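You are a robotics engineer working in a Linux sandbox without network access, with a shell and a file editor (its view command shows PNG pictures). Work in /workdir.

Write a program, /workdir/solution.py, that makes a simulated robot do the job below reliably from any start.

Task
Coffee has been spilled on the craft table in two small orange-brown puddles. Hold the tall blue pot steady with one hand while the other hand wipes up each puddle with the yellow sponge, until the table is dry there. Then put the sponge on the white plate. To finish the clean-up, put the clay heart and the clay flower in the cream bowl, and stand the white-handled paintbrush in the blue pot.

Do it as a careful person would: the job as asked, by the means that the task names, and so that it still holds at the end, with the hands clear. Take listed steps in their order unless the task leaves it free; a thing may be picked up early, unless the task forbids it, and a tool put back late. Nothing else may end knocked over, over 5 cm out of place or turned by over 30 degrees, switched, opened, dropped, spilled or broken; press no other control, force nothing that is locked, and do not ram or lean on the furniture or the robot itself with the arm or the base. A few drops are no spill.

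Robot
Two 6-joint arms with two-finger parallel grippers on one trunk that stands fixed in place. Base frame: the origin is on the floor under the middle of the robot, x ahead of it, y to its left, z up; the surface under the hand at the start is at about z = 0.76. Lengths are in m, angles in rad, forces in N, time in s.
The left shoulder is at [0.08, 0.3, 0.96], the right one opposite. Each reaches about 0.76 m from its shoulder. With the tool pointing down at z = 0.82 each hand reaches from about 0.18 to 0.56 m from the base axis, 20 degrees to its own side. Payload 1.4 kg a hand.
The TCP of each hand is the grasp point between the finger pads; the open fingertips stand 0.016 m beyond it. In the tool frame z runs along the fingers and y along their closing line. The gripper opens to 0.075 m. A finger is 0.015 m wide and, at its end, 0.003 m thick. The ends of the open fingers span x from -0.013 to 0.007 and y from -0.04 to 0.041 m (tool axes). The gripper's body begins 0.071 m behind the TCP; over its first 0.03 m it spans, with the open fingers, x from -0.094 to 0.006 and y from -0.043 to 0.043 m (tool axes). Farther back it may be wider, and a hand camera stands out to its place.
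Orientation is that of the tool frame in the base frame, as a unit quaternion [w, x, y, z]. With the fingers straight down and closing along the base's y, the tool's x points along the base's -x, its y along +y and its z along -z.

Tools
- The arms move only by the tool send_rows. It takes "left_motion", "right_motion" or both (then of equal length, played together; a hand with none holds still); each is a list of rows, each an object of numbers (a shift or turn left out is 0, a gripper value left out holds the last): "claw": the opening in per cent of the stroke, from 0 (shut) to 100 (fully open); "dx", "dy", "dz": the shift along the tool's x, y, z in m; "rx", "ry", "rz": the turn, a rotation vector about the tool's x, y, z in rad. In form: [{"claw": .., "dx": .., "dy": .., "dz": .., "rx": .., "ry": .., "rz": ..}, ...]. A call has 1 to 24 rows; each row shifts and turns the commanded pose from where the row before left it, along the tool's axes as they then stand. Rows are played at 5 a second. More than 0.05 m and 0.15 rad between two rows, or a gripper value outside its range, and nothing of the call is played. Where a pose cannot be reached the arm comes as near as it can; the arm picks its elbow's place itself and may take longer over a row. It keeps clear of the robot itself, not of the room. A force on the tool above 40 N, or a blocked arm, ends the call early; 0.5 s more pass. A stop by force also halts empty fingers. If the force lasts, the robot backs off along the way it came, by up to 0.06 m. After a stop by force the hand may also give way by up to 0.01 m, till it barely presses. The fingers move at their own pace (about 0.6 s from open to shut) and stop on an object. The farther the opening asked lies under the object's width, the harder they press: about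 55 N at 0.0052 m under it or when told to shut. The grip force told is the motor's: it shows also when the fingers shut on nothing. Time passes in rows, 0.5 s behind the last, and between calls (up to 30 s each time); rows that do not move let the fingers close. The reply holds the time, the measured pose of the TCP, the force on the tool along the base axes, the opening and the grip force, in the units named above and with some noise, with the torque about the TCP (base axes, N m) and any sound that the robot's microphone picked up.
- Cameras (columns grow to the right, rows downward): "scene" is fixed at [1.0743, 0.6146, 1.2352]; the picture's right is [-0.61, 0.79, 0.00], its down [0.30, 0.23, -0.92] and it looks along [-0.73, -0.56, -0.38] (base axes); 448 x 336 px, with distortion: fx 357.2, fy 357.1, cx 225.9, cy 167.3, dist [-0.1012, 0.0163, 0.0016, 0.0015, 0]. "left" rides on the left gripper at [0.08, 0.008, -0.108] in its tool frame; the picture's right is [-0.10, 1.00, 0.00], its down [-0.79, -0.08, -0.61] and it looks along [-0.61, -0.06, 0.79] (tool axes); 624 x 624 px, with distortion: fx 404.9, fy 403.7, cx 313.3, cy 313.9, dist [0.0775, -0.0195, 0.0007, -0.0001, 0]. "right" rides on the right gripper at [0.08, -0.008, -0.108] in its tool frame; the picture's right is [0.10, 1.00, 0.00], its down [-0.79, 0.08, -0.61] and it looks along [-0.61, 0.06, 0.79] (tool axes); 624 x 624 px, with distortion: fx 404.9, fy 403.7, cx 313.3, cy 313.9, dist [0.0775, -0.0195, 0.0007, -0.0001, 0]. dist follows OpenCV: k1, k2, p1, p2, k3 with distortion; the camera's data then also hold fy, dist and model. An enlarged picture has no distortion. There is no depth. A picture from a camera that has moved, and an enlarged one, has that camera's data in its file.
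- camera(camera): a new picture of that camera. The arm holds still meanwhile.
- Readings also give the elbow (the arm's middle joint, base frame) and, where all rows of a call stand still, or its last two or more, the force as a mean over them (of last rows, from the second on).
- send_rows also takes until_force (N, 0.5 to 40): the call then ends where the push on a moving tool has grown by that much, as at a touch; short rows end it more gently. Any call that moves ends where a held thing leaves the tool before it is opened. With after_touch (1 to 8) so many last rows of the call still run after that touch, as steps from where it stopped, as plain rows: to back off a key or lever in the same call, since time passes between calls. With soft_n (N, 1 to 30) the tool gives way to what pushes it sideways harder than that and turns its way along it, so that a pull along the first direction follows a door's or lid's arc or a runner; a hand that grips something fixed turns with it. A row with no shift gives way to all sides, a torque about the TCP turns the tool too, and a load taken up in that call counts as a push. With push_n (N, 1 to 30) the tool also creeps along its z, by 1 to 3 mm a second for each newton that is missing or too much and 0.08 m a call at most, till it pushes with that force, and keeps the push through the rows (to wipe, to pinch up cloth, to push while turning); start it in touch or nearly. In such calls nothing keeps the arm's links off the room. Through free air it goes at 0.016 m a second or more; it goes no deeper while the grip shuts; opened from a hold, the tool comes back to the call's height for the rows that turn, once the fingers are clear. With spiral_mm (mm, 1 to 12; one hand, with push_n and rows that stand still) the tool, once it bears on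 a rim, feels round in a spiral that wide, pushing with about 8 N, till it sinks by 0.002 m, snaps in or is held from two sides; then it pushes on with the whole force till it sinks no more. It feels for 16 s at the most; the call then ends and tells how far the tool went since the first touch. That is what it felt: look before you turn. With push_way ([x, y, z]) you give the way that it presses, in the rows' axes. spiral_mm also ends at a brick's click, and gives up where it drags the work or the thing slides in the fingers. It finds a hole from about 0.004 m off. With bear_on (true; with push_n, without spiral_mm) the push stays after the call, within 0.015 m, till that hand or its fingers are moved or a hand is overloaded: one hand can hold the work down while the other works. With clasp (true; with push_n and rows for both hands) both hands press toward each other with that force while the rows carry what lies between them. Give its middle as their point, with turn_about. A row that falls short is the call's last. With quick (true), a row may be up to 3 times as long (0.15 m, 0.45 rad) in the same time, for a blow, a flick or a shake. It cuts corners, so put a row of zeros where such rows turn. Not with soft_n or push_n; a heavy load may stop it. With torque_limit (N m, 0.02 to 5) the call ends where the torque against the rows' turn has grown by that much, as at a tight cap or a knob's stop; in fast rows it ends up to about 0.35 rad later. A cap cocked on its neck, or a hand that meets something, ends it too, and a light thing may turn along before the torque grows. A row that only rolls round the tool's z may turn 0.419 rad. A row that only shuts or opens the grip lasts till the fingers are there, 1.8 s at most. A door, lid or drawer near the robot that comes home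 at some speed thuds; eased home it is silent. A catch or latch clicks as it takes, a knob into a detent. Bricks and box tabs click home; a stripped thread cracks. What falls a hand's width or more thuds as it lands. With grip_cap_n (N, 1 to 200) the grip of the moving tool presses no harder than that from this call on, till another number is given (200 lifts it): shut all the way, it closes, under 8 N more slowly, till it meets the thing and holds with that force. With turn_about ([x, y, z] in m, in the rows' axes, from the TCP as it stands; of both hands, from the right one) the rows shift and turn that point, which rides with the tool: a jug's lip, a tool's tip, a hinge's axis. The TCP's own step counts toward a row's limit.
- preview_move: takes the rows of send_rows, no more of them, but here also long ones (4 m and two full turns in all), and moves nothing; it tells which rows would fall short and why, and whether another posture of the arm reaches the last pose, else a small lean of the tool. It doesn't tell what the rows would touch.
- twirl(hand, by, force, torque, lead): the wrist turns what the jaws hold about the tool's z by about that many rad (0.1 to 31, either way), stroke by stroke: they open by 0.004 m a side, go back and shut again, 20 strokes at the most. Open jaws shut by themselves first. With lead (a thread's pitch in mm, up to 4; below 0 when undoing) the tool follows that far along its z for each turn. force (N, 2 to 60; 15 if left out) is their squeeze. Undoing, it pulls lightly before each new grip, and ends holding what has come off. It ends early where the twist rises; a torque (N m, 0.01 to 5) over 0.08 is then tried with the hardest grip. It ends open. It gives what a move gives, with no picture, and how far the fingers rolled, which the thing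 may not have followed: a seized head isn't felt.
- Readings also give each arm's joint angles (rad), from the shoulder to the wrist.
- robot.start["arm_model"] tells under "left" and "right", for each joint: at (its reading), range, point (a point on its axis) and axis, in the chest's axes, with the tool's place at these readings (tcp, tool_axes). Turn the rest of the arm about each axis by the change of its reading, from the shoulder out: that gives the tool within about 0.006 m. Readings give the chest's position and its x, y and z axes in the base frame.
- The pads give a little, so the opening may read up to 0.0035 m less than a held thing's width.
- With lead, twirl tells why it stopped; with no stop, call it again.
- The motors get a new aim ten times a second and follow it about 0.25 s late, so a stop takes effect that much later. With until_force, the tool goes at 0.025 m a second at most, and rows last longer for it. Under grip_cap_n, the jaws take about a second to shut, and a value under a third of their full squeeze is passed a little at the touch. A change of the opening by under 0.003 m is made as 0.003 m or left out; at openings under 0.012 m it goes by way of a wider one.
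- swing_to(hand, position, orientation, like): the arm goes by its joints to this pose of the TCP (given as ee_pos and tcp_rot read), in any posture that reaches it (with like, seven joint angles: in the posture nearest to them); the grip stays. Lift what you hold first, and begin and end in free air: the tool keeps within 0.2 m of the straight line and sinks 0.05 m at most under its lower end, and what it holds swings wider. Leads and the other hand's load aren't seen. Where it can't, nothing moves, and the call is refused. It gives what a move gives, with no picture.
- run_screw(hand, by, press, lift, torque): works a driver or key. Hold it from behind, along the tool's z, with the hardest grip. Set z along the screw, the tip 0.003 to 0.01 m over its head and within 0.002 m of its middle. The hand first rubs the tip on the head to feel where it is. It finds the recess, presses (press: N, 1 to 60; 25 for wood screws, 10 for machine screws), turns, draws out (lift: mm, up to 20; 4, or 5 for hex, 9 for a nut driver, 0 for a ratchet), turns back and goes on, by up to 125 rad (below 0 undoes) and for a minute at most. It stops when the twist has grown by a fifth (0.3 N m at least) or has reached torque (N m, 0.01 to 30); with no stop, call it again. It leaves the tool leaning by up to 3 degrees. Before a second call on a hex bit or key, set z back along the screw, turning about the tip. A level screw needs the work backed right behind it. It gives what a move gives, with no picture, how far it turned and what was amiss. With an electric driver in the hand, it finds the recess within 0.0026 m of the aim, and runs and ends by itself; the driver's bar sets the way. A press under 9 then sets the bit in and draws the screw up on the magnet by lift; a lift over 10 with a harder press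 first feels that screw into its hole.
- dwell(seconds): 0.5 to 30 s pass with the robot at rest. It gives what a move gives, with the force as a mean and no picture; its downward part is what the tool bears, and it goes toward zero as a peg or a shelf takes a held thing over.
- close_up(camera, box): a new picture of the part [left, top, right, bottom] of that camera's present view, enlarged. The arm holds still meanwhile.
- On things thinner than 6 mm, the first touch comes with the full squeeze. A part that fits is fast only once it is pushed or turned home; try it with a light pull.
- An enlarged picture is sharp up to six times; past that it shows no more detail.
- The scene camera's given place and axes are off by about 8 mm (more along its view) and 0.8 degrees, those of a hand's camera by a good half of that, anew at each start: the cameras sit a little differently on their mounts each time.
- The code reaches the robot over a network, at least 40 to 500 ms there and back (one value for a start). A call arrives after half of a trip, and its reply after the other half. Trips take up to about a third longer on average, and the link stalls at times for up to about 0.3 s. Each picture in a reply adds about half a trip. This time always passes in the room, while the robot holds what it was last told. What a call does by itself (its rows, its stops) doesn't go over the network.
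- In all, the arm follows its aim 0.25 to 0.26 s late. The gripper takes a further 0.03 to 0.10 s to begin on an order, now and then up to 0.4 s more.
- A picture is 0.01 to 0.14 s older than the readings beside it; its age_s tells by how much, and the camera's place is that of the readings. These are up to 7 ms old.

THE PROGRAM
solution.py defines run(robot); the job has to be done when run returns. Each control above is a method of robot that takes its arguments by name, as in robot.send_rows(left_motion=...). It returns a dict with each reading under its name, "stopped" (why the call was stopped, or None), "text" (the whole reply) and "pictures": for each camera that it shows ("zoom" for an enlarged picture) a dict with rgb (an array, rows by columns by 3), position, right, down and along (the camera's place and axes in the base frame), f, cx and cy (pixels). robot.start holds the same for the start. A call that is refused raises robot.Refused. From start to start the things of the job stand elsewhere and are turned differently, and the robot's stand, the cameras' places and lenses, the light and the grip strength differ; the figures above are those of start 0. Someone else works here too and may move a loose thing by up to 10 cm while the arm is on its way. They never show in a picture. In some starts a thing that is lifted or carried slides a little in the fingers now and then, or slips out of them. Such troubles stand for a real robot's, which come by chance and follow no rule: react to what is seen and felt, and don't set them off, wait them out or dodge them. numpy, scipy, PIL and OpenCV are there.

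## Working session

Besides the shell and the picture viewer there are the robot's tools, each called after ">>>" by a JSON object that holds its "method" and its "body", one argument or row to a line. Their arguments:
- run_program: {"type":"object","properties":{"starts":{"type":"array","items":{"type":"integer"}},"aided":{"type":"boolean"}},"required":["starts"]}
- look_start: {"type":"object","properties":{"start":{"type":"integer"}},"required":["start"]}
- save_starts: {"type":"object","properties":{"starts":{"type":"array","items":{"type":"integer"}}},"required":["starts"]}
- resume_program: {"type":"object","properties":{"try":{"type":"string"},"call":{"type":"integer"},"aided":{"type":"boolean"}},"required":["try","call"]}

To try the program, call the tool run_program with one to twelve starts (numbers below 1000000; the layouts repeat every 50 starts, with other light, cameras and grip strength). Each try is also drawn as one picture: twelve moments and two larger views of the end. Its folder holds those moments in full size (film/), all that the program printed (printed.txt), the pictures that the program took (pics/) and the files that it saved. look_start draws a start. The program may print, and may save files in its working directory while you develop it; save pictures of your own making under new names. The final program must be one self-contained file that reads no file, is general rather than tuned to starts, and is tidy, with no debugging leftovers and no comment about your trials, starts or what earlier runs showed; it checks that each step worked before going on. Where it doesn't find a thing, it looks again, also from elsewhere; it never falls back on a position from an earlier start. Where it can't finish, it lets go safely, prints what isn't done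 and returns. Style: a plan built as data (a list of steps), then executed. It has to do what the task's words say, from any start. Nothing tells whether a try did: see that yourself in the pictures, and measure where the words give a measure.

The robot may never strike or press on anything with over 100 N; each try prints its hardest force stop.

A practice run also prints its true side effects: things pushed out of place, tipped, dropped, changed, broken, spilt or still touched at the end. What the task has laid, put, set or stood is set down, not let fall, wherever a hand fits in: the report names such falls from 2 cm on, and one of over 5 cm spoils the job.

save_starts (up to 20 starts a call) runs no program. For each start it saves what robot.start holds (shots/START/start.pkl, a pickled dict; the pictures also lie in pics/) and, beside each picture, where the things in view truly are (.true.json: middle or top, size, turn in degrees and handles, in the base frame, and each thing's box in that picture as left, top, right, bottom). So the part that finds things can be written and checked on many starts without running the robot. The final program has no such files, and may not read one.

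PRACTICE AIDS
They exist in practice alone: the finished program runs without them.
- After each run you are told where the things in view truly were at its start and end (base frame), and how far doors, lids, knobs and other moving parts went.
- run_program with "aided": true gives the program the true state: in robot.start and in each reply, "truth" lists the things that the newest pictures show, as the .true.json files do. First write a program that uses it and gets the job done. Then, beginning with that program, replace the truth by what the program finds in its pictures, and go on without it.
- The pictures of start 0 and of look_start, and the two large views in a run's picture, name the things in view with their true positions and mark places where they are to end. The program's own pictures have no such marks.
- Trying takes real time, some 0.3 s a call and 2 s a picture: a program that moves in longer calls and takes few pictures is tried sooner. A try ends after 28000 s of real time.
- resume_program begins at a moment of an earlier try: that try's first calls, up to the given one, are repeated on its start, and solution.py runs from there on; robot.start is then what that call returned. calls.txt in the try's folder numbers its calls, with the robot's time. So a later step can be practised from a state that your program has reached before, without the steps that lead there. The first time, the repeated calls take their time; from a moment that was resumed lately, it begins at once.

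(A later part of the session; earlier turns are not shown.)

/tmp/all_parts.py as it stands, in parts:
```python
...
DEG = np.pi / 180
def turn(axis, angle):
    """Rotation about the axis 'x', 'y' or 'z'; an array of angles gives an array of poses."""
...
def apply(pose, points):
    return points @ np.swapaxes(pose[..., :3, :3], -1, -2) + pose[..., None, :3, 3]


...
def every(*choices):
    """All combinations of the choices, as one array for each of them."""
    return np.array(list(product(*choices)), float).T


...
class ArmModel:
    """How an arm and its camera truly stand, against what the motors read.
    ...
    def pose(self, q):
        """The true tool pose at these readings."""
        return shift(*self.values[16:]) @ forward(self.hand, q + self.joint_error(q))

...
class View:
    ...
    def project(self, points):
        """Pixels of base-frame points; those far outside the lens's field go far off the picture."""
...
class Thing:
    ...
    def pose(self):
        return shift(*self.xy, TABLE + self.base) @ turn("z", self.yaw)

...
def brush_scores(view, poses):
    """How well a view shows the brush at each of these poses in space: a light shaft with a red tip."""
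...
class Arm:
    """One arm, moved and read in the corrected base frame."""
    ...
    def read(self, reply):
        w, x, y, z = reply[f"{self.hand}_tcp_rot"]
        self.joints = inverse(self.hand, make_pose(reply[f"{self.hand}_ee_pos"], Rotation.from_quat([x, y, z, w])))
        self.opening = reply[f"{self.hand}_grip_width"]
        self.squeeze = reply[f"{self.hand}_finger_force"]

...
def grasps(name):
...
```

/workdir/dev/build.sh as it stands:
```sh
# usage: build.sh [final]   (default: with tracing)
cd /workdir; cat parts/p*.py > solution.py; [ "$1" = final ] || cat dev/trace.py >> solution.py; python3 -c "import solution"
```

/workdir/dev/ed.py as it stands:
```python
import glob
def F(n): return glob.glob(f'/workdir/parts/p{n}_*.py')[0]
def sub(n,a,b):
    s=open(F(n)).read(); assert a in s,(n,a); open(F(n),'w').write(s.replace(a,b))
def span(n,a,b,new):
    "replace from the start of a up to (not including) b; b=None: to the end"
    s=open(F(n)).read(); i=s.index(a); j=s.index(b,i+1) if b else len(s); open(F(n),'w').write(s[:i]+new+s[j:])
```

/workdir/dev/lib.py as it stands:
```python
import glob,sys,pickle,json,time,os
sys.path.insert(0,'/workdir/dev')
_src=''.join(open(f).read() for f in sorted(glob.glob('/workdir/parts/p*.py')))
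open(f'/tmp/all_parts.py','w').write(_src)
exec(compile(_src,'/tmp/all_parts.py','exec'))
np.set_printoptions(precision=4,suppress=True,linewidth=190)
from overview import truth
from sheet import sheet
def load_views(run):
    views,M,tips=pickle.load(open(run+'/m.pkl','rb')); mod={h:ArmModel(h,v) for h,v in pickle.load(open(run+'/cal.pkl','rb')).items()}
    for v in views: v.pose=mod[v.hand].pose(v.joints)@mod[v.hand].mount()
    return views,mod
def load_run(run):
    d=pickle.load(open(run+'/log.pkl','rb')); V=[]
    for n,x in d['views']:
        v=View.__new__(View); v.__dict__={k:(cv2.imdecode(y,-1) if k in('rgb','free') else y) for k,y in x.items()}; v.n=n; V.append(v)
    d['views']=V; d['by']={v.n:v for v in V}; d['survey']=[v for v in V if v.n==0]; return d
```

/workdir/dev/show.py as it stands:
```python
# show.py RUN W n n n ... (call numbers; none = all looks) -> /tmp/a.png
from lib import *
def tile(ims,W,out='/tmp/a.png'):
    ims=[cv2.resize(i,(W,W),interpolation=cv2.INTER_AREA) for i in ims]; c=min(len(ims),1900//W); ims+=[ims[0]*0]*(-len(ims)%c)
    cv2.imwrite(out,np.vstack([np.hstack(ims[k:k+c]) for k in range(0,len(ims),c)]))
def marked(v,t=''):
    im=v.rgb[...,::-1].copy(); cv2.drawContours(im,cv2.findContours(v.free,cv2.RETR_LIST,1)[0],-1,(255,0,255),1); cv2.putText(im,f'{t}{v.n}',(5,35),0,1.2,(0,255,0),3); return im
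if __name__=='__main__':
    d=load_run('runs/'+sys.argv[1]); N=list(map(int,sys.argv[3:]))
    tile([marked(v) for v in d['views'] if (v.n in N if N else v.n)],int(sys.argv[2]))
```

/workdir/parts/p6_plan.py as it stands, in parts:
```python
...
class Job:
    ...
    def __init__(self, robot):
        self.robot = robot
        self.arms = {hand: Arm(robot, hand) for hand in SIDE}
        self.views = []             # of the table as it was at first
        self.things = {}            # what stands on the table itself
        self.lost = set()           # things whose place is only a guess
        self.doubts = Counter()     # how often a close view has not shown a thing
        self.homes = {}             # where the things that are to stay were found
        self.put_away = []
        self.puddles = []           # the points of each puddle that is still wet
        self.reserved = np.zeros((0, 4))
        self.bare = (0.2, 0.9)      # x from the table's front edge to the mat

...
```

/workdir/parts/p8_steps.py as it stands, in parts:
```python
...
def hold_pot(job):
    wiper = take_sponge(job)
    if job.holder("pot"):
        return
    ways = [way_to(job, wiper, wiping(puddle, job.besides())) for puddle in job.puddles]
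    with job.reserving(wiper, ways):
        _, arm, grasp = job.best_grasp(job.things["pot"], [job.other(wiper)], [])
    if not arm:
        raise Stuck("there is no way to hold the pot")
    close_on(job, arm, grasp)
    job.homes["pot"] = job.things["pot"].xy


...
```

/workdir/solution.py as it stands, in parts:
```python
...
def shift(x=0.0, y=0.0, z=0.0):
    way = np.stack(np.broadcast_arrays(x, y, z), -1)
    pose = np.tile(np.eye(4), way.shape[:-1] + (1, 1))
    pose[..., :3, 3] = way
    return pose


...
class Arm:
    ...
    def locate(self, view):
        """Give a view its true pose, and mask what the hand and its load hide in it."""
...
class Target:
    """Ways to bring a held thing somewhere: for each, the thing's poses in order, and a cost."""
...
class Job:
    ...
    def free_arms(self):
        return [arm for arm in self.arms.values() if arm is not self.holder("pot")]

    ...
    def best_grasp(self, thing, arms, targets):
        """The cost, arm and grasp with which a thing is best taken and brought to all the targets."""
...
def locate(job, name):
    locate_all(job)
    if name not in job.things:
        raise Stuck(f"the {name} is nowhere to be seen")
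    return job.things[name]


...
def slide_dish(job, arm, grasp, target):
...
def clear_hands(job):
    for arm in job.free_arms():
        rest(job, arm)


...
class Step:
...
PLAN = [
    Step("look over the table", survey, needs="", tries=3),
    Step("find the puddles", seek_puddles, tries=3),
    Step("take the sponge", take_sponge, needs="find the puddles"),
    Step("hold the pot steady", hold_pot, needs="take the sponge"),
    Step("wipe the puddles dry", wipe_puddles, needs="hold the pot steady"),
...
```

```bash
cd /workdir && cut -c1-130 runs/017_start9/trace.txt
```

```text
[0] STEP look over the table
[28] cal miss 1.6 views 14 14 ['left', 'right']
[28]    see pot(0.524,-0.219,0) s1.07 v1.00
[28]    see bowl(0.581,-0.354,0) s0.83 v1.00
[28]    see plate(0.574,0.356,0) s0.75 v1.00
[28]    see sponge(0.305,-0.278,90) s0.35 v0.76
[28]    see flower(0.612,-0.073,84) s0.67 v1.00
[28]    see heart(0.624,-0.271,139) s0.92 v0.81
[28]    see brush(0.402,-0.253,-91) s0.99 v1.00
[30]    see sponge(0.432,-0.232,10) s0.48 v0.69
[32]    see sponge(0.433,-0.235,10) s0.39 v0.88
[34]    see sponge(0.443,-0.237,9) s0.40 v0.87
[36]    see sponge(0.283,-0.221,1) s0.30 v0.89
[38]    see sponge(0.426,-0.237,10) s0.43 v0.87
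[40]    see sponge(0.431,-0.247,9) s0.44 v0.87
[42]    see sponge(0.449,-0.246,10) s0.38 v0.82
[44]    see sponge(0.320,-0.004,0) s0.28 v0.95
[46]    see sponge(0.387,-0.423,92) s0.27 v1.00
[48]    see sponge(0.604,0.032,95) s0.24 v1.00
[50]    see sponge(0.573,0.360,-0) s0.82 v1.00
[50] STEP put the clay heart in the bowl
[52] REARRANGE heart
[52] grasp bowl right w5 tilt0 c0.0 [-0.073  0.007]
[55]    see bowl(0.580,-0.351,0) s0.86 v0.89
[58]    see bowl(0.581,-0.355,0) s0.88 v0.78
[60]    held w4.3 F19.0
[61]    inhand bowl [-1. -5.  3.] tilt 2 1 w 0.0043 at [ 0.581 -0.354  0.795]
[61]      slide miss [ 0.  -0.  -2.5]
[62]      slide miss [ 8.2  4.8 -0. ]
[63]    inhand bowl [ 2. -4.  3.] tilt 1 1 w 0.0043 at [ 0.554 -0.366  0.795]
[63]      slide miss [5.  1.9 1.4]
[64]      slide miss [3.5 1.4 1.5]
[65]      slide miss [2.4 0.4 1.3]
[66]      slide miss [2.4 0.4 4.9]
[70]    see bowl(0.552,-0.365,0) s0.91 v1.00
[71] grasp heart right w57 tilt25 c1.1 [-0.     0.016]
[75]    see heart(0.625,-0.272,139) s0.84 v0.14
[75]    see heart(0.669,-0.157,-21) s0.46 v1.00
[80]    see heart(0.614,-0.281,120) s0.00 v0.00
[80]    see heart(0.667,-0.166,-26) s0.43 v0.97
[83]    held w55.7 F27.0
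[84]    inhand heart [0. 1. 3.] tilt 1 1 w 0.0557 at [ 0.608 -0.292  0.85 ]
[87]    see bowl(0.552,-0.370,0) s0.97 v0.64
[89]    see bowl(0.551,-0.369,0) s0.92 v0.66
[91]    see bowl(0.552,-0.371,0) s0.87 v0.61
[92]      slide miss [ 0.1 -0.4  2. ]
[93]      slide miss [ 3.  -0.5  5.7]
[98]    see heart(0.556,-0.372,47) s0.84 v1.00
[98] STEP take the hands clear
All done.
```

```bash
cd /workdir && sh dev/build.sh && cat >> solution.py <<'E'
def _sl2(job,name):
    d=locate(job,name); k=0 if job.homes['pot'][0]<.42 else 1 if job.homes['pot'][0]<.474 else 2
    v=dict(pot=[(0,.047),(-.062,0),(0,-.04)],bowl=[(0,-.029),(-.038,0),(0,-.048)])[name][k]
    t=Target(shift(*np.linspace((0,0),np.array([v]),4).T)@d.pose,np.zeros(1))
    clear_hands(job)
    _,arm,g=job.best_grasp(d,job.free_arms(),[t]); slide_dish(job,arm,g,t); locate(job,name)
PLAN[:]=[PLAN[0],Step('pot',_sl2,('pot',)),Step('bowl',_sl2,('bowl',)),PLAN[-1]]
E
```

```text
(no output)
```

>>> {"method": "run_program", "body": {
  "starts": [50,52,10],
  "aided": true
}}

```text
start 50: the program ran to its end; ended at 132 s after 65 calls; force stops 0; side effects: none; picture: runs/018_start50/film.png
truly, at the start (base frame, m): brush pot middle [0.402, -0.208, 0.808], turned 84.0 degrees; sponge middle [0.461, 0.083, 0.776]; side plate middle [0.417, 0.313, 0.77], turned 26.0 degrees; clay heart middle [0.59, -0.275, 0.766], turned 180.0 degrees; cereal bowl middle [0.439, -0.463, 0.794], turned -68.0 degrees; clay flower middle [0.556, -0.115, 0.777], turned -118.0 degrees; flat paintbrush middle [0.397, -0.325, 0.764], turned 177.0 degrees; brush pot top [0.402, -0.208, 0.764], turned 84.0 degrees; fine paintbrush middle [0.43, -0.783, 0.764], turned -89.0 degrees; red paint dish middle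 [0.55, -0.68, 0.773], turned 180.0 degrees
truly, at the end (base frame, m): brush pot middle [0.4, -0.164, 0.808], turned 83.0 degrees; sponge middle [0.461, 0.083, 0.776]; side plate middle [0.417, 0.313, 0.77], turned 26.0 degrees; clay heart middle [0.59, -0.275, 0.766], turned 180.0 degrees; cereal bowl middle [0.438, -0.491, 0.794], turned -73.0 degrees; clay flower middle [0.556, -0.115, 0.777], turned -118.0 degrees; flat paintbrush middle [0.397, -0.325, 0.764], turned 177.0 degrees; brush pot top [0.4, -0.164, 0.764], turned 83.0 degrees; right table drawer middle [0.529, -0.39, 0.653], slid to 0.0 (shut 0.0, open 0.33); tumbler middle [0.54, 0.66, 0.806], turned 180.0 degrees
truly, parts that move: right table drawer slides from 0 (shut) to 330 (open) mm: 0 at the start, 0 to 0 on the way, 0 at the end; silver bottle flip lid turns from 0 (shut) to 150 (open) degrees: -0 at the start, -0 to -0 on the way, -0 at the end; raw sienna bottle flip lid turns from 0 (shut) to 150 (open) degrees: 0 at the start, 0 to 0 on the way, 0 at the end
All done.
cpu 36 MB 382

start 52: the program ran to its end; ended at 180 s after 79 calls; force stops 0; side effects: brush pot was pushed out of place; picture: runs/018_start52/film.png
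truly, at the start (base frame, m): brush pot middle [0.467, -0.101, 0.808], turned -35.0 degrees; sponge middle [0.463, 0.148, 0.776]; side plate middle [0.492, 0.347, 0.77], turned 157.0 degrees; clay heart middle [0.59, -0.225, 0.766], turned 180.0 degrees; cereal bowl middle [0.518, -0.438, 0.794], turned 139.0 degrees; clay flower middle [0.57, -0.067, 0.777], turned -178.0 degrees; flat paintbrush middle [0.358, -0.163, 0.764], turned -86.0 degrees; brush pot top [0.467, -0.101, 0.764], turned -35.0 degrees
truly, at the end (base frame, m): brush pot middle [0.355, -0.159, 0.808], turned -35.0 degrees; sponge middle [0.463, 0.148, 0.776]; side plate middle [0.492, 0.347, 0.77], turned 157.0 degrees; clay heart middle [0.59, -0.225, 0.766], turned 180.0 degrees; cereal bowl middle [0.483, -0.435, 0.794], turned 138.0 degrees; clay flower middle [0.57, -0.067, 0.777], turned -178.0 degrees; flat paintbrush middle [0.318, -0.161, 0.764], turned -91.0 degrees; brush pot top [0.355, -0.159, 0.764], turned -35.0 degrees; right table drawer middle [0.529, -0.34, 0.653], slid to 0.0 (shut 0.0, open 0.33); left table drawer middle [0.53, 0.38, 0.653], slid to 0.0 (shut 0.0, open 0.33); red paint dish middle [0.55, -0.63, 0.773], turned 180.0 degrees; fine paintbrush middle [0.43, -0.733, 0.764], turned -89.0 degrees
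truly, parts that move: left table drawer slides from 0 (shut) to 330 (open) mm: 0 at the start, 0 to 0 on the way, 0 at the end; right table drawer slides from 0 (shut) to 330 (open) mm: 0 at the start, 0 to 0 on the way, 0 at the end; silver bottle flip lid turns from 0 (shut) to 150 (open) degrees: -0 at the start, -0 to -0 on the way, -0 at the end
pot: the pot is not seen where it was
All done.
cpu 36 MB 372

start 10: the program ran to its end; ended at 154 s after 69 calls; force stops 0; side effects: none; picture: runs/018_start10/film.png
truly, at the start (base frame, m): brush pot middle [0.481, -0.109, 0.808], turned -20.0 degrees; sponge middle [0.486, 0.131, 0.776]; side plate middle [0.546, 0.418, 0.77], turned 158.0 degrees; clay heart middle [0.642, -0.196, 0.766], turned 163.0 degrees; cereal bowl middle [0.479, -0.376, 0.794], turned -24.0 degrees; clay flower middle [0.617, -0.08, 0.777], turned 131.0 degrees; flat paintbrush middle [0.397, -0.152, 0.764], turned -83.0 degrees; brush pot top [0.481, -0.109, 0.764], turned -20.0 degrees
truly, at the end (base frame, m): brush pot middle [0.478, -0.155, 0.808], turned -21.0 degrees; side plate middle [0.546, 0.418, 0.77], turned 158.0 degrees; clay heart middle [0.642, -0.196, 0.766], turned 163.0 degrees; cereal bowl middle [0.476, -0.421, 0.794], turned -24.0 degrees; clay flower middle [0.617, -0.08, 0.777], turned 131.0 degrees; flat paintbrush middle [0.397, -0.152, 0.764], turned -83.0 degrees; brush pot top [0.478, -0.155, 0.764], turned -21.0 degrees; right table drawer middle [0.579, -0.34, 0.653], slid to 0.0 (shut 0.0, open 0.33); left table drawer middle [0.58, 0.38, 0.653], slid to 0.0 (shut 0.0, open 0.33)
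truly, parts that move: left table drawer slides from 0 (shut) to 330 (open) mm: 0 at the start, 0 to 0 on the way, 0 at the end; right table drawer slides from 0 (shut) to 330 (open) mm: 0 at the start, 0 to 0 on the way, 0 at the end; silver bottle flip lid turns from 0 (shut) to 150 (open) degrees: -0 at the start, -0 to -0 on the way, -0 at the end
All done.
cpu 35 MB 384
```

```bash
cd /workdir/dev && python3 - <<'E'
from ed import *
sub(8,'    job.homes["pot"] = job.things["pot"].xy\n','')
sub(6,"# where the things that are to stay were found","# where the things stood at first")
E
cat t_inhand.py
```

```text
from show import *
import re
ims=[]
for r in sys.argv[1:]:
    d=load_run('runs/'+r); T=open(f'runs/{r}/trace.txt').read()
    m=list(re.finditer(r'grasp brush right w7 tilt(\S+) c\S+ \[\s*(\S+)',T))[-1]
    n=int(re.search(r'\[(\d+)\]    see pot',T[m.end():]).group(1)); v=d['by'][n]
    class R: start=d['log'][n-2][2]
    arm=Arm(R,'right'); arm.model=ArmModel('right',d['cal']['right'])
    G=[g for g in grasps('brush') if abs(np.degrees(np.arcsin(-g.hold[2,0]))-float(m.group(1)))<1 and abs(g.hold[0,3]-float(m.group(2)))<.0007]
    g=max(G,key=lambda g:(arm.pose@np.linalg.inv(g.hold))[2,0])
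    x,z,a=every(np.arange(-.03,.031,.003),np.arange(-.021,.022,.0015),np.arange(-35,36,1.)*DEG)
    t0=time.time(); P=arm.pose@shift(x,0,z+.012)@turn('y',a)@shift(z=-.012)@np.linalg.inv(g.hold)
    sc=np.concatenate([brush_scores(v,p) for p in np.array_split(P,4)]); k=sc.argmax()
    tr={t['name']:t for t in d['log'][n-1][2]['truth'] if 'centre' in t}
    c=apply(P[k],np.array([[0,0,.004]]))[0]; c0=apply(arm.pose@np.linalg.inv(g.hold),np.array([[0,0,.004]]))[0]
    print(r,f'{sc[k]:.2f}',x[k].round(4),z[k].round(4),round(a[k]/DEG),'second',sc[abs(a-a[k])>8*DEG].max().round(2),'err',((c-tr['flat paintbrush']['centre'])*1e3).round(),'before',((c0-tr['flat paintbrush']['centre'])*1e3).round(),f'{time.time()-t0:.1f}s')
    im=marked(v)
    for p in v.project(apply(P[k],np.array([[-.093,0,.004],[.093,0,.004]]))): cv2.circle(im,tuple(p.astype(int)),6,(0,0,255),1)
    ims.append(im)
tile(ims,624)
```

```bash
cd /workdir && cat > dev/t_inhand.py <<'E'
from show import *
import re
def cases(pat):
  for run in sorted(glob.glob(pat)):
    if not os.path.exists(run+'/log.pkl'): continue
    T=open(f'{run}/trace.txt').read()
    M=list(re.finditer(r'grasp brush (\w+) w7 tilt(\S+) c\S+ \[\s*(\S+)',T))
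    if not M: continue
    m=M[-1]; h=m[1]; N=sorted({int(k) for k in re.findall(r'\[(\d+)\]    see pot',T[m.end():])})[:3]
    if len(N)<3: continue
    d=load_run(run); out=[]
    for n in N:
        class R: start=d['log'][n-2][2]
        arm=Arm(R,h); arm.model=ArmModel(h,d['cal'][h])
        G=[g for g in grasps('brush') if abs(np.degrees(np.arcsin(-g.hold[2,0]))-float(m[2]))<1 and abs(g.hold[0,3]-float(m[3]))<.0007]
        arm.grasp=max(G,key=lambda g:(arm.pose@np.linalg.inv(g.hold))[2,0])
        tr={t['name']:t for t in d['log'][n-1][2].get('truth') or [] if 'centre' in t}
        out.append((arm,d['by'][n],tr.get('flat paintbrush')))
    yield run[5:],out
if __name__=='__main__':
  ims=[]
  for r,C in cases(sys.argv[1]):
    arm,v,tr=C[0]; g=arm.grasp
    x,z,a=every(np.arange(-.03,.031,.004),np.arange(-.012,.013,.002),np.arange(-35,36,1.)*DEG)
    t0=time.time(); P=arm.pose@shift(x,0,z+.012)@turn('y',a)@shift(z=-.012)@np.linalg.inv(g.hold)
    sc=brush_scores(v,P); k=sc.argmax(); near=abs(a)<5*DEG
    print(r,f'{sc[k]:.2f}',x[k].round(4),z[k].round(4),round(a[k]/DEG),'near',sc[near].max().round(2),'far',sc[abs(a)>9*DEG].max().round(2),f'{time.time()-t0:.1f}s')
    im=marked(v,r[-2:]+' ')
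    for p in v.project(apply(P[k],np.array([[-.093,0,.004],[.093,0,.004]]))): cv2.circle(im,tuple(p.astype(int)),9,(0,0,255),2)
    ims.append(im)
  tile(ims,310)
E
python3 dev/t_inhand.py 'runs/01[45]_*'
```

```text
014_start50 0.26 0.014 0.012 -15 near 0.19 far 0.26 0.2s
014_start52 0.15 0.03 -0.01 4 near 0.15 far 0.13 0.1s
014_start54 0.19 -0.014 0.01 -35 near 0.05 far 0.19 0.2s
014_start63 0.14 -0.01 -0.004 23 near 0.11 far 0.14 0.2s
014_start66 0.26 0.026 -0.004 -35 near 0.08 far 0.26 0.1s
014_start68 0.15 0.03 0.012 32 near 0.08 far 0.15 0.1s
014_start78 0.25 -0.018 -0.006 27 near 0.13 far 0.25 0.1s
014_start80 0.21 0.006 0.002 35 near 0.02 far 0.21 0.1s
014_start81 0.27 0.022 -0.01 35 near 0.11 far 0.27 0.2s
014_start88 0.20 0.01 -0.012 -35 near 0.06 far 0.2 0.1s
015_start10 0.25 0.03 0.012 -35 near 0.09 far 0.25 0.1s
015_start11 0.27 0.01 0.0 26 near 0.17 far 0.27 0.1s
015_start12 0.10 0.018 -0.01 23 near 0.06 far 0.1 0.1s
015_start14 0.31 -0.01 0.006 -35 near 0.06 far 0.31 0.1s
015_start15 0.15 0.014 -0.012 34 near 0.08 far 0.15 0.1s
015_start54 0.28 -0.026 -0.006 34 near 0.14 far 0.28 0.1s
015_start57 0.20 -0.03 0.0 -33 near 0.09 far 0.2 0.1s
015_start58 0.15 -0.03 -0.01 28 near 0.09 far 0.15 0.1s
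015_start66 0.16 0.03 -0.01 18 near 0.04 far 0.16 0.1s
015_start78 0.21 -0.002 0.006 35 near 0.09 far 0.21 0.2s
015_start81 0.30 0.018 -0.01 32 near 0.12 far 0.3 0.2s
015_start9 0.19 0.018 0.012 -14 near 0.13 far 0.19 0.2s
```

View /tmp/a.png

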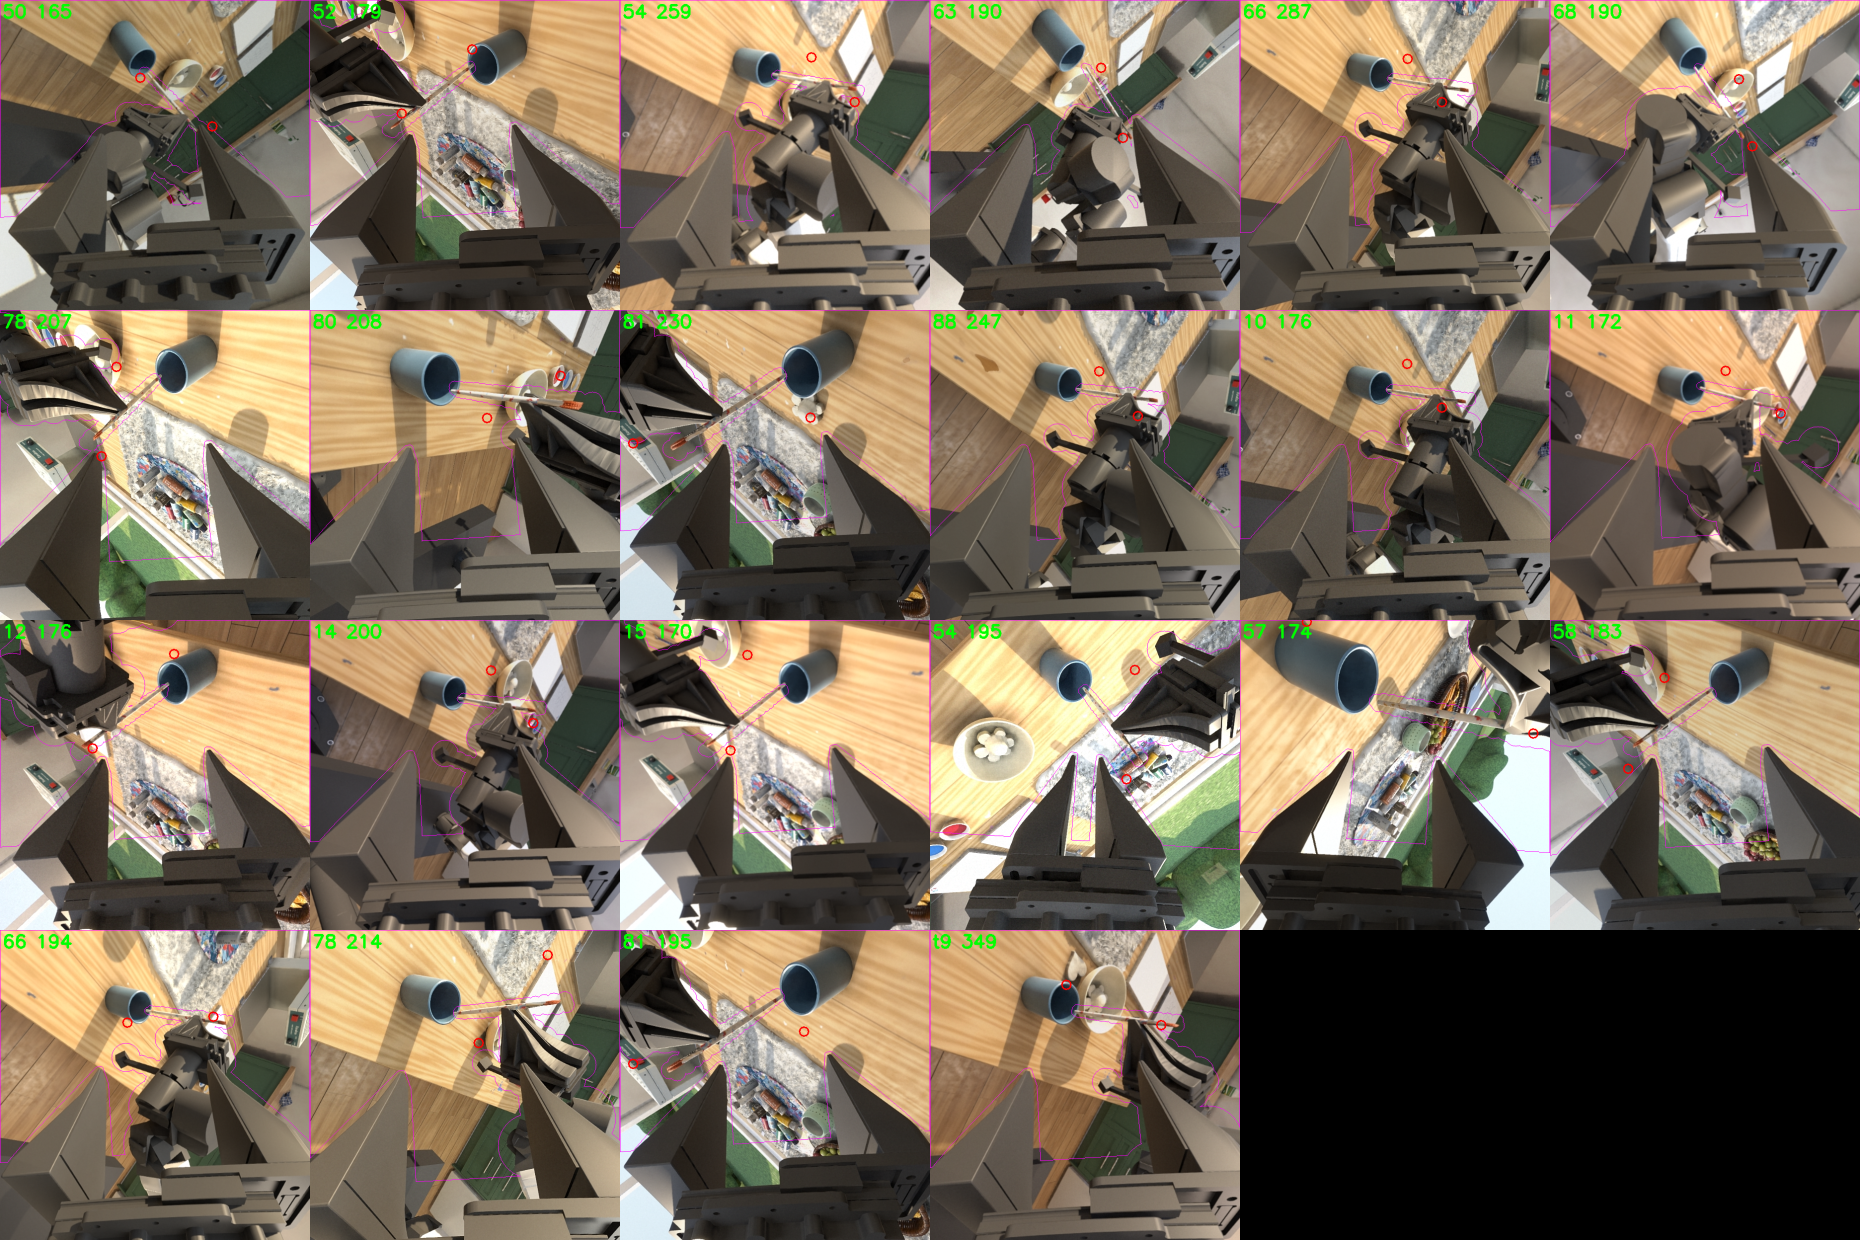

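```bash
cd /workdir && sh dev/build.sh && wc -l parts/*.py solution.py && df -h . | tail -1 && ls
```

```text
   188 parts/p1_kin.py
   173 parts/p2_view.py
   288 parts/p3_find.py
    85 parts/p4_room.py
   109 parts/p5_arm.py
   371 parts/p6_plan.py
   174 parts/p7_look.py
   311 parts/p8_steps.py
    47 parts/p9_run.py
  1818 solution.py
  3564 total
/dev/vda        252G  4.6G   77G   6% /
dev
out
parts
pics
runs
shots
solution.py
start0
```

```bash
cd /workdir && cat parts/p1_kin.py parts/p2_view.py
```

```text
"""Clean up the craft table: wipe the coffee, then put away sponge, clay pieces and brush.

The program first calibrates both arms from overlapping pictures of the table.  All
later poses are 4 x 4 matrices in that corrected base frame.  The job is the list PLAN
at the end of the file; each step looks, acts, and checks its own result.
"""
from collections import Counter
from contextlib import contextmanager, suppress
from dataclasses import dataclass, replace
from functools import lru_cache
from itertools import combinations, product

import cv2
import numpy as np
from scipy.optimize import least_squares
from scipy.spatial import cKDTree
from scipy.spatial.distance import cdist
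from scipy.spatial.transform import Rotation

# --------------------------------------------------------------------------- poses

TABLE = 0.76
SIDE = {"left": 1, "right": -1}
DEG = np.pi / 180


def turn(axis, angle):
    """Rotation about the axis 'x', 'y' or 'z'; an array of angles gives an array of poses."""
    angle = np.asarray(angle, float)
    i, j = {"x": (1, 2), "y": (2, 0), "z": (0, 1)}[axis]
    pose = np.tile(np.eye(4), angle.shape + (1, 1))
    pose[..., i, i] = pose[..., j, j] = np.cos(angle)
    pose[..., j, i] = np.sin(angle)
    pose[..., i, j] = -np.sin(angle)
    return pose


def shift(x=0.0, y=0.0, z=0.0):
    way = np.stack(np.broadcast_arrays(x, y, z), -1)
    pose = np.tile(np.eye(4), way.shape[:-1] + (1, 1))
    pose[..., :3, 3] = way
    return pose


def make_pose(position, rotation):
    pose = shift(*position)
    pose[:3, :3] = rotation.as_matrix()
    return pose


def twist_pose(twist):
    return make_pose(twist[:3], Rotation.from_rotvec(twist[3:]))


def twist_between(a, b):
    """Shift and rotation vector that lead from pose a to pose b, in a's axes."""
    step = np.linalg.inv(a) @ b
    return np.r_[step[:3, 3], Rotation.from_matrix(step[:3, :3]).as_rotvec()]


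def apply(pose, points):
    return points @ np.swapaxes(pose[..., :3, :3], -1, -2) + pose[..., None, :3, 3]


def at_height(xy, z):
    xy = np.asarray(xy, float)
    return np.concatenate([xy, np.broadcast_to(z, xy.shape[:-1])[..., None]], -1)


def heading(angle):
    return np.stack([np.cos(angle), np.sin(angle)], -1)


def norm(vectors):
    return np.linalg.norm(vectors, axis=-1)


def wrap(angle, period=2 * np.pi):
    return (angle + period / 2) % period - period / 2


def every(*choices):
    """All combinations of the choices, as one array for each of them."""
    return np.array(list(product(*choices)), float).T


def tool_pose(position, yaw, tilt, bank=0.0, roll=0.0):
    """Fingers down and then swung forward by tilt, where forward is the heading yaw."""
    place = shift(*np.moveaxis(np.asarray(position, float), -1, 0))
    return place @ turn("z", yaw) @ turn("x", bank) @ turn("y", np.pi - tilt) @ turn("z", roll)


# ---------------------------------------------------------------------- kinematics
# Joint angles are kept with the right arm's signs for both arms.

SHOULDER = {hand: np.array([0.06, 0.3 * side, 0.96]) for hand, side in SIDE.items()}
SHOULDER_OUT, UPPER_ARM, FOREARM, WRIST_LINK = 0.02, 0.264, (0.245, 0.06), 0.074
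WRIST_TO_TOOL = turn("y", np.pi / 2) @ shift(0.044, 0, 0.1663)
JOINT_LOW = np.array([-1.5, -1.536, 0.035, -1.536, 0.035, -2.059])
JOINT_HIGH = np.array([1.5, 2.059, 3.054, 1.536, 3.106, 2.059])
STRAIGHT_ELBOW = np.arctan2(FOREARM[1], FOREARM[0])


def link_frames(hand, q):
    """Frames at the elbow, the wrist's pitch joint, the wrist's centre and the tool."""
    q = np.moveaxis(q, -1, 0)
    elbow = (shift(*SHOULDER[hand]) @ turn("z", q[0]) @ shift(SHOULDER_OUT)
             @ turn("y", q[1]) @ shift(z=UPPER_ARM))
    pitch = elbow @ turn("y", q[2] - np.pi / 2) @ shift(FOREARM[0], 0, FOREARM[1])
    wrist = pitch @ turn("y", q[3]) @ shift(WRIST_LINK)
    tool = wrist @ turn("z", np.pi / 2 - q[4]) @ turn("x", q[5]) @ WRIST_TO_TOOL
    return elbow, pitch, wrist, tool


def forward(hand, q):
    return link_frames(hand, q)[-1]


def inverse(hand, pose):
    """Joint angles for the pose; out of reach, the elbow comes out straight."""
    wrist = pose @ np.linalg.inv(WRIST_TO_TOOL)
    x, y, z = np.moveaxis(wrist[..., :3, 3] - SHOULDER[hand], -1, 0)
    base = np.arctan2(y, x)
    m = turn("z", -base) @ wrist
    pitch = np.arctan2(-m[..., 2, 0], m[..., 0, 0])
    out = np.hypot(x, y) - SHOULDER_OUT - WRIST_LINK * np.cos(pitch)
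    up = z + WRIST_LINK * np.sin(pitch)
    fore = np.hypot(*FOREARM)
    cos = np.clip((out**2 + up**2 - UPPER_ARM**2 - fore**2) / (2 * UPPER_ARM * fore), -1, 1)
    bend = np.arccos(cos)
    shoulder = np.arctan2(out, up) - np.arctan2(fore * np.sin(bend), UPPER_ARM + fore * cos)
    elbow = bend + STRAIGHT_ELBOW
    return np.stack([base, shoulder, elbow, pitch - shoulder - elbow + np.pi / 2,
                     np.arccos(np.clip(m[..., 1, 0], -1, 1)),
                     np.arctan2(-m[..., 1, 2], m[..., 1, 1])], -1)


def azimuth(hand, point):
    return np.arctan2(point[1] - SHOULDER[hand][1], point[0] - SHOULDER[hand][0])


def joint_room(q):
    """Angle left to the nearest joint limit, or to a nearly straight elbow."""
    room = np.minimum(q - JOINT_LOW, JOINT_HIGH - q).min(-1)
    return np.minimum(room, q[..., 2] - STRAIGHT_ELBOW - 0.4)


class ArmModel:
    """How an arm and its camera truly stand, against what the motors read.

    The values are six joint offsets, four sags under the arm's weight, the camera's
    shift and turn on its mount, and a shift of the whole arm.
    """
    EXPECTED = np.r_[np.zeros(6), 0.019, 0.012, 0.008, 0.01, np.zeros(9)]
    SPREAD = np.r_[[0.003] * 3, [0.05] * 3, 0.005, 0.005, 0.002, 0.003,
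                   [0.006] * 3, [0.007] * 3, [0.03] * 3]

    def __init__(self, hand, values=EXPECTED):
        self.hand, self.values = hand, values.copy()

    def joint_error(self, q):
        fore = q[..., 1] + q[..., 2] - np.pi / 2
        wrist = np.cos(fore + q[..., 3]) * np.sin(q[..., 4])
        elbow = 0.25 * np.cos(fore - STRAIGHT_ELBOW) + 0.085 * wrist
        loads = np.stack([0.4 * np.sin(q[..., 1]) + elbow, elbow, wrist,
                          np.cos(q[..., 4]) * np.sin(fore + q[..., 3])], -1)
        error = np.zeros_like(q) + self.values[:6]
        error[..., 1:5] += loads * self.values[6:10]
        return error

    def pose(self, q):
        """The true tool pose at these readings."""
        return shift(*self.values[16:]) @ forward(self.hand, q + self.joint_error(q))

    def joints(self, pose):
        """The readings at which the tool truly has this pose."""
        q = inverse(self.hand, shift(*-self.values[16:]) @ pose)
        return q - self.joint_error(q)

    def mount(self):
        """The camera's pose in the tool frame."""
        side = SIDE[self.hand]
        axes = [[-0.0974 * side, 0.9952, 0.0], [-0.7873, -0.077 * side, -0.6117],
                [-0.6088, -0.0596 * side, 0.7911]]
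        return make_pose(self.values[10:13] + [0.08, 0.0078 * side, -0.108],
                         Rotation.from_rotvec(self.values[13:16]) * Rotation.from_matrix(axes).inv())


# ------------------------------------------------------------------------ pictures

def blur(image, sigma):
    return cv2.GaussianBlur(np.asarray(image, np.float32), (0, 0), sigma)


def grow(mask, pixels):
    """The mask widened by so many pixels, or narrowed if the number is negative."""
    disc = cv2.getStructuringElement(cv2.MORPH_ELLIPSE, (2 * abs(pixels) + 1,) * 2)
    return (cv2.dilate if pixels > 0 else cv2.erode)(mask.astype(np.uint8), disc) > 0


class Grid:
    """A patch of the table seen from above: rows run along x, columns along y."""

    def __init__(self, low, high, step):
        self.low, self.step = np.asarray(low, float), step
        self.xy = np.stack(np.meshgrid(*(np.arange(a, b, step) for a, b in zip(low, high)),
                                       indexing="ij"), -1)
        self.shape = self.xy.shape[:2]


class View:
    """A picture, the true pose of its camera, and the pixels that the hand leaves free."""

    def __init__(self, picture, hand=None):
        self.rgb, self.hand = np.ascontiguousarray(picture["rgb"]), hand
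        self.focal = np.array([picture["f"], picture.get("fy", picture["f"])])
        self.centre = np.array([picture["cx"], picture["cy"]])
        self.dist = np.array(picture.get("dist", np.zeros(5)), float)
        axes = Rotation.from_matrix([picture["right"], picture["down"], picture["along"]]).inv()
        self.pose = make_pose(picture["position"], axes)
        self.free = np.ones(self.rgb.shape[:2], np.uint8)
        if hand:
            self.joints = inverse(hand, self.pose @ np.linalg.inv(ArmModel(hand).mount()))

    def project(self, points):
        """Pixels of base-frame points; those far outside the lens's field go far off the picture."""
        x, y, z = np.moveaxis((points - self.pose[:3, 3]) @ self.pose[:3, :3], -1, 0)
        x, y = x / np.maximum(z, 1e-3), y / np.maximum(z, 1e-3)
        k1, k2, p1, p2, _ = self.dist
        r = np.minimum(x * x + y * y, 1.5)
        gain = 1 + k1 * r + k2 * r * r + np.clip(2 * (p1 * y + p2 * x), -0.01, 0.01)
        return np.stack([x * gain + p2 * r, y * gain + p1 * r], -1) * self.focal + self.centre

    def rays(self, pixels):
        """Directions in the camera's own axes."""
        lens = np.array([[self.focal[0], 0, self.centre[0]], [0, self.focal[1], self.centre[1]], [0, 0, 1]])
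        flat = cv2.undistortPoints(np.array(pixels, float).reshape(-1, 1, 2), lens, self.dist)
        return at_height(flat[:, 0], 1.0)

    def footprint(self, points):
        """Length of a level surface at these points that one pixel covers."""
        way = self.pose[:3, 3] - points
        return (way**2).sum(-1) / np.maximum(way[..., 2], 1e-4) / self.focal[0]

    def from_above(self, image, grid, z):
        """The image laid on the level plane z, and where that is really seen."""
        points = at_height(grid.xy, z)
        pixels = self.project(points).astype(np.float32)
        seen = cv2.remap(self.free, pixels, None, cv2.INTER_NEAREST) > 0
        steep = self.pose[2, 3] - z > 0.3 * norm(grid.xy - self.pose[:2, 3])
        flat = cv2.remap(image, pixels, None, cv2.INTER_LINEAR, borderMode=cv2.BORDER_REPLICATE)
        return flat, seen & steep & (self.footprint(points) < 0.003)


def meet_level(poses, rays, z):
    """Where rays, given in the axes of their cameras' poses, meet the level plane z."""
    way = (poses[..., :3, :3] @ rays[..., None])[..., 0]
    return poses[..., :2, 3] + way[..., :2] * ((z - poses[..., 2, 3]) / way[..., 2])[..., None]


# --------------------------------------------------------------------- calibration

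OPEN_TIPS = np.array([[0.0053, -0.0385, 0.016], [0.0053, 0.0385, 0.016]])


def gripper_mask(views):
    """Pixels that stay dark and grey in all these views of one hand at one opening."""
    images = np.array([blur(view.rgb, 1) for view in views])
    dark = ((images.max(-1) < 125) & (np.ptp(images, axis=-1) < 36)).all(0)
    _, labels = cv2.connectedComponents(grow(grow(dark, -1), 1).astype(np.uint8))
    low = labels[len(labels) * 2 // 3:]
    return np.isin(labels, 1 + np.flatnonzero(np.bincount(low.ravel())[1:] > 2000))


def fingertip_rays(view, mask):
    """Camera rays to the two open fingertips: the highest points of the gripper's mask."""
    mask = mask.copy()
    tips = []
    for _ in range(2):
        row = mask.any(1).argmax()
        first = mask[row].argmax()
        near = np.flatnonzero(mask[row:row + 2].any(0) & (abs(np.arange(mask.shape[1]) - first) < 12))
        tips.append([near.mean() if len(near) else 0, row - 0.5])
        mask[:, max(first - 110, 0):first + 110] = False
    return view.rays(sorted(tips))


def table_features(view):
    """Marks on the table in a view: their places, descriptors and camera rays."""
    grid = Grid((0.28, -0.75), (0.86, 0.75), 0.001)
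    flat, seen = view.from_above(view.rgb, grid, TABLE)

    def smooth(image, sigma):
        return blur(image * seen, sigma) / (blur(seen, sigma) + 1e-4)

    light = np.log(flat[..., 1:].mean(-1) + 10)
    detail = smooth(light, 1.2) - smooth(light, 6)
    detail *= seen / np.sqrt(smooth(detail**2, 10) + 1e-4)
    grey = np.clip(128 + 45 * detail, 0, 255).astype(np.uint8)
    sift = cv2.SIFT_create(2500, contrastThreshold=0.02, edgeThreshold=15)
    spots = sorted({(*k.pt, max(k.size, 4)) for k in sift.detect(grey, grow(seen, -7).astype(np.uint8))})
    if len(spots) < 20:
        return None
    spots, descriptors = sift.compute(grey, [cv2.KeyPoint(*spot, 0) for spot in spots])
    xy = grid.low + np.array([spot.pt[::-1] for spot in spots]) * grid.step
    return xy, descriptors, (at_height(xy, TABLE) - view.pose[:3, 3]) @ view.pose[:3, :3]


def match_views(views):
    """Marks seen in two views: both views' numbers and both rays."""
    features = [table_features(view) for view in views]
    matches = []
    for i, j in combinations([k for k, found in enumerate(features) if found], 2):
        (xy_a, desc_a, rays_a), (xy_b, desc_b, rays_b) = features[i], features[j]
        near = (norm(xy_a[:, None] - xy_b) < 0.09).astype(np.uint8)
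        pairs = np.array([(m[0].queryIdx, m[0].trainIdx)
                          for m in cv2.BFMatcher().knnMatch(desc_a, desc_b, 2, mask=near)
                          if len(m) == 2 and m[0].distance < min(250, 0.72 * m[1].distance)])
        if len(pairs) < 15:
            continue
        _, agree = cv2.findHomography(xy_a[pairs[:, 0]], xy_b[pairs[:, 1]], cv2.RANSAC, 0.003)
        if agree is not None and agree.sum() >= 15:
            pairs = pairs[agree.ravel() > 0]
            matches += [(i, j, rays_a[a], rays_b[b]) for a, b in pairs[::1 + len(pairs) // 120]]
    return [np.array(column) for column in zip(*matches)]


def fit_arms(views, matches, tips):
    """Arm models under which all views agree on the table, and the typical miss that is left."""
    first, second, rays_a, rays_b = matches
    size = len(ArmModel.SPREAD)
    joints = np.array([view.joints for view in views])
    is_left = np.array([view.hand == "left" for view in views])[:, None, None]

    def models(x):
        return {hand: ArmModel(hand, ArmModel.EXPECTED + ArmModel.SPREAD * x[k * size:(k + 1) * size])
                for k, hand in enumerate(SIDE)}

    def misses(x):
        poses = np.where(is_left, *(model.pose(joints) @ model.mount() for model in models(x).values()))
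        apart = meet_level(poses[first], rays_a, TABLE) - meet_level(poses[second], rays_b, TABLE)
        height = (poses[first, 2, 3] + poses[second, 2, 3]) / 2 - TABLE
        return apart * (0.3 / height)[:, None]

    def residuals(x, weight):
        parts = [x, (misses(x) * weight).ravel()]
        for hand, model in models(x).items():
            q = np.mean([view.joints for view in views if view.hand == hand], 0)
            parts.append((model.pose(q) - forward(hand, q))[:3, 3] / 0.005)
            if hand in tips:
                seen = meet_level(model.mount(), tips[hand], OPEN_TIPS[:, 2])
                parts.append((seen - OPEN_TIPS[:, :2]).ravel() / 0.0004)
        return np.concatenate(parts)

    x = np.zeros(2 * size)
    for scale in (0.1, 0.005, 0.002, 0.0015):
        weight = 1 / np.hypot(1, norm(misses(x)) / scale)[:, None] / 0.006
        x = least_squares(residuals, x, args=(weight,), max_nfev=6).x
    return models(x), np.median(norm(misses(x)))
```

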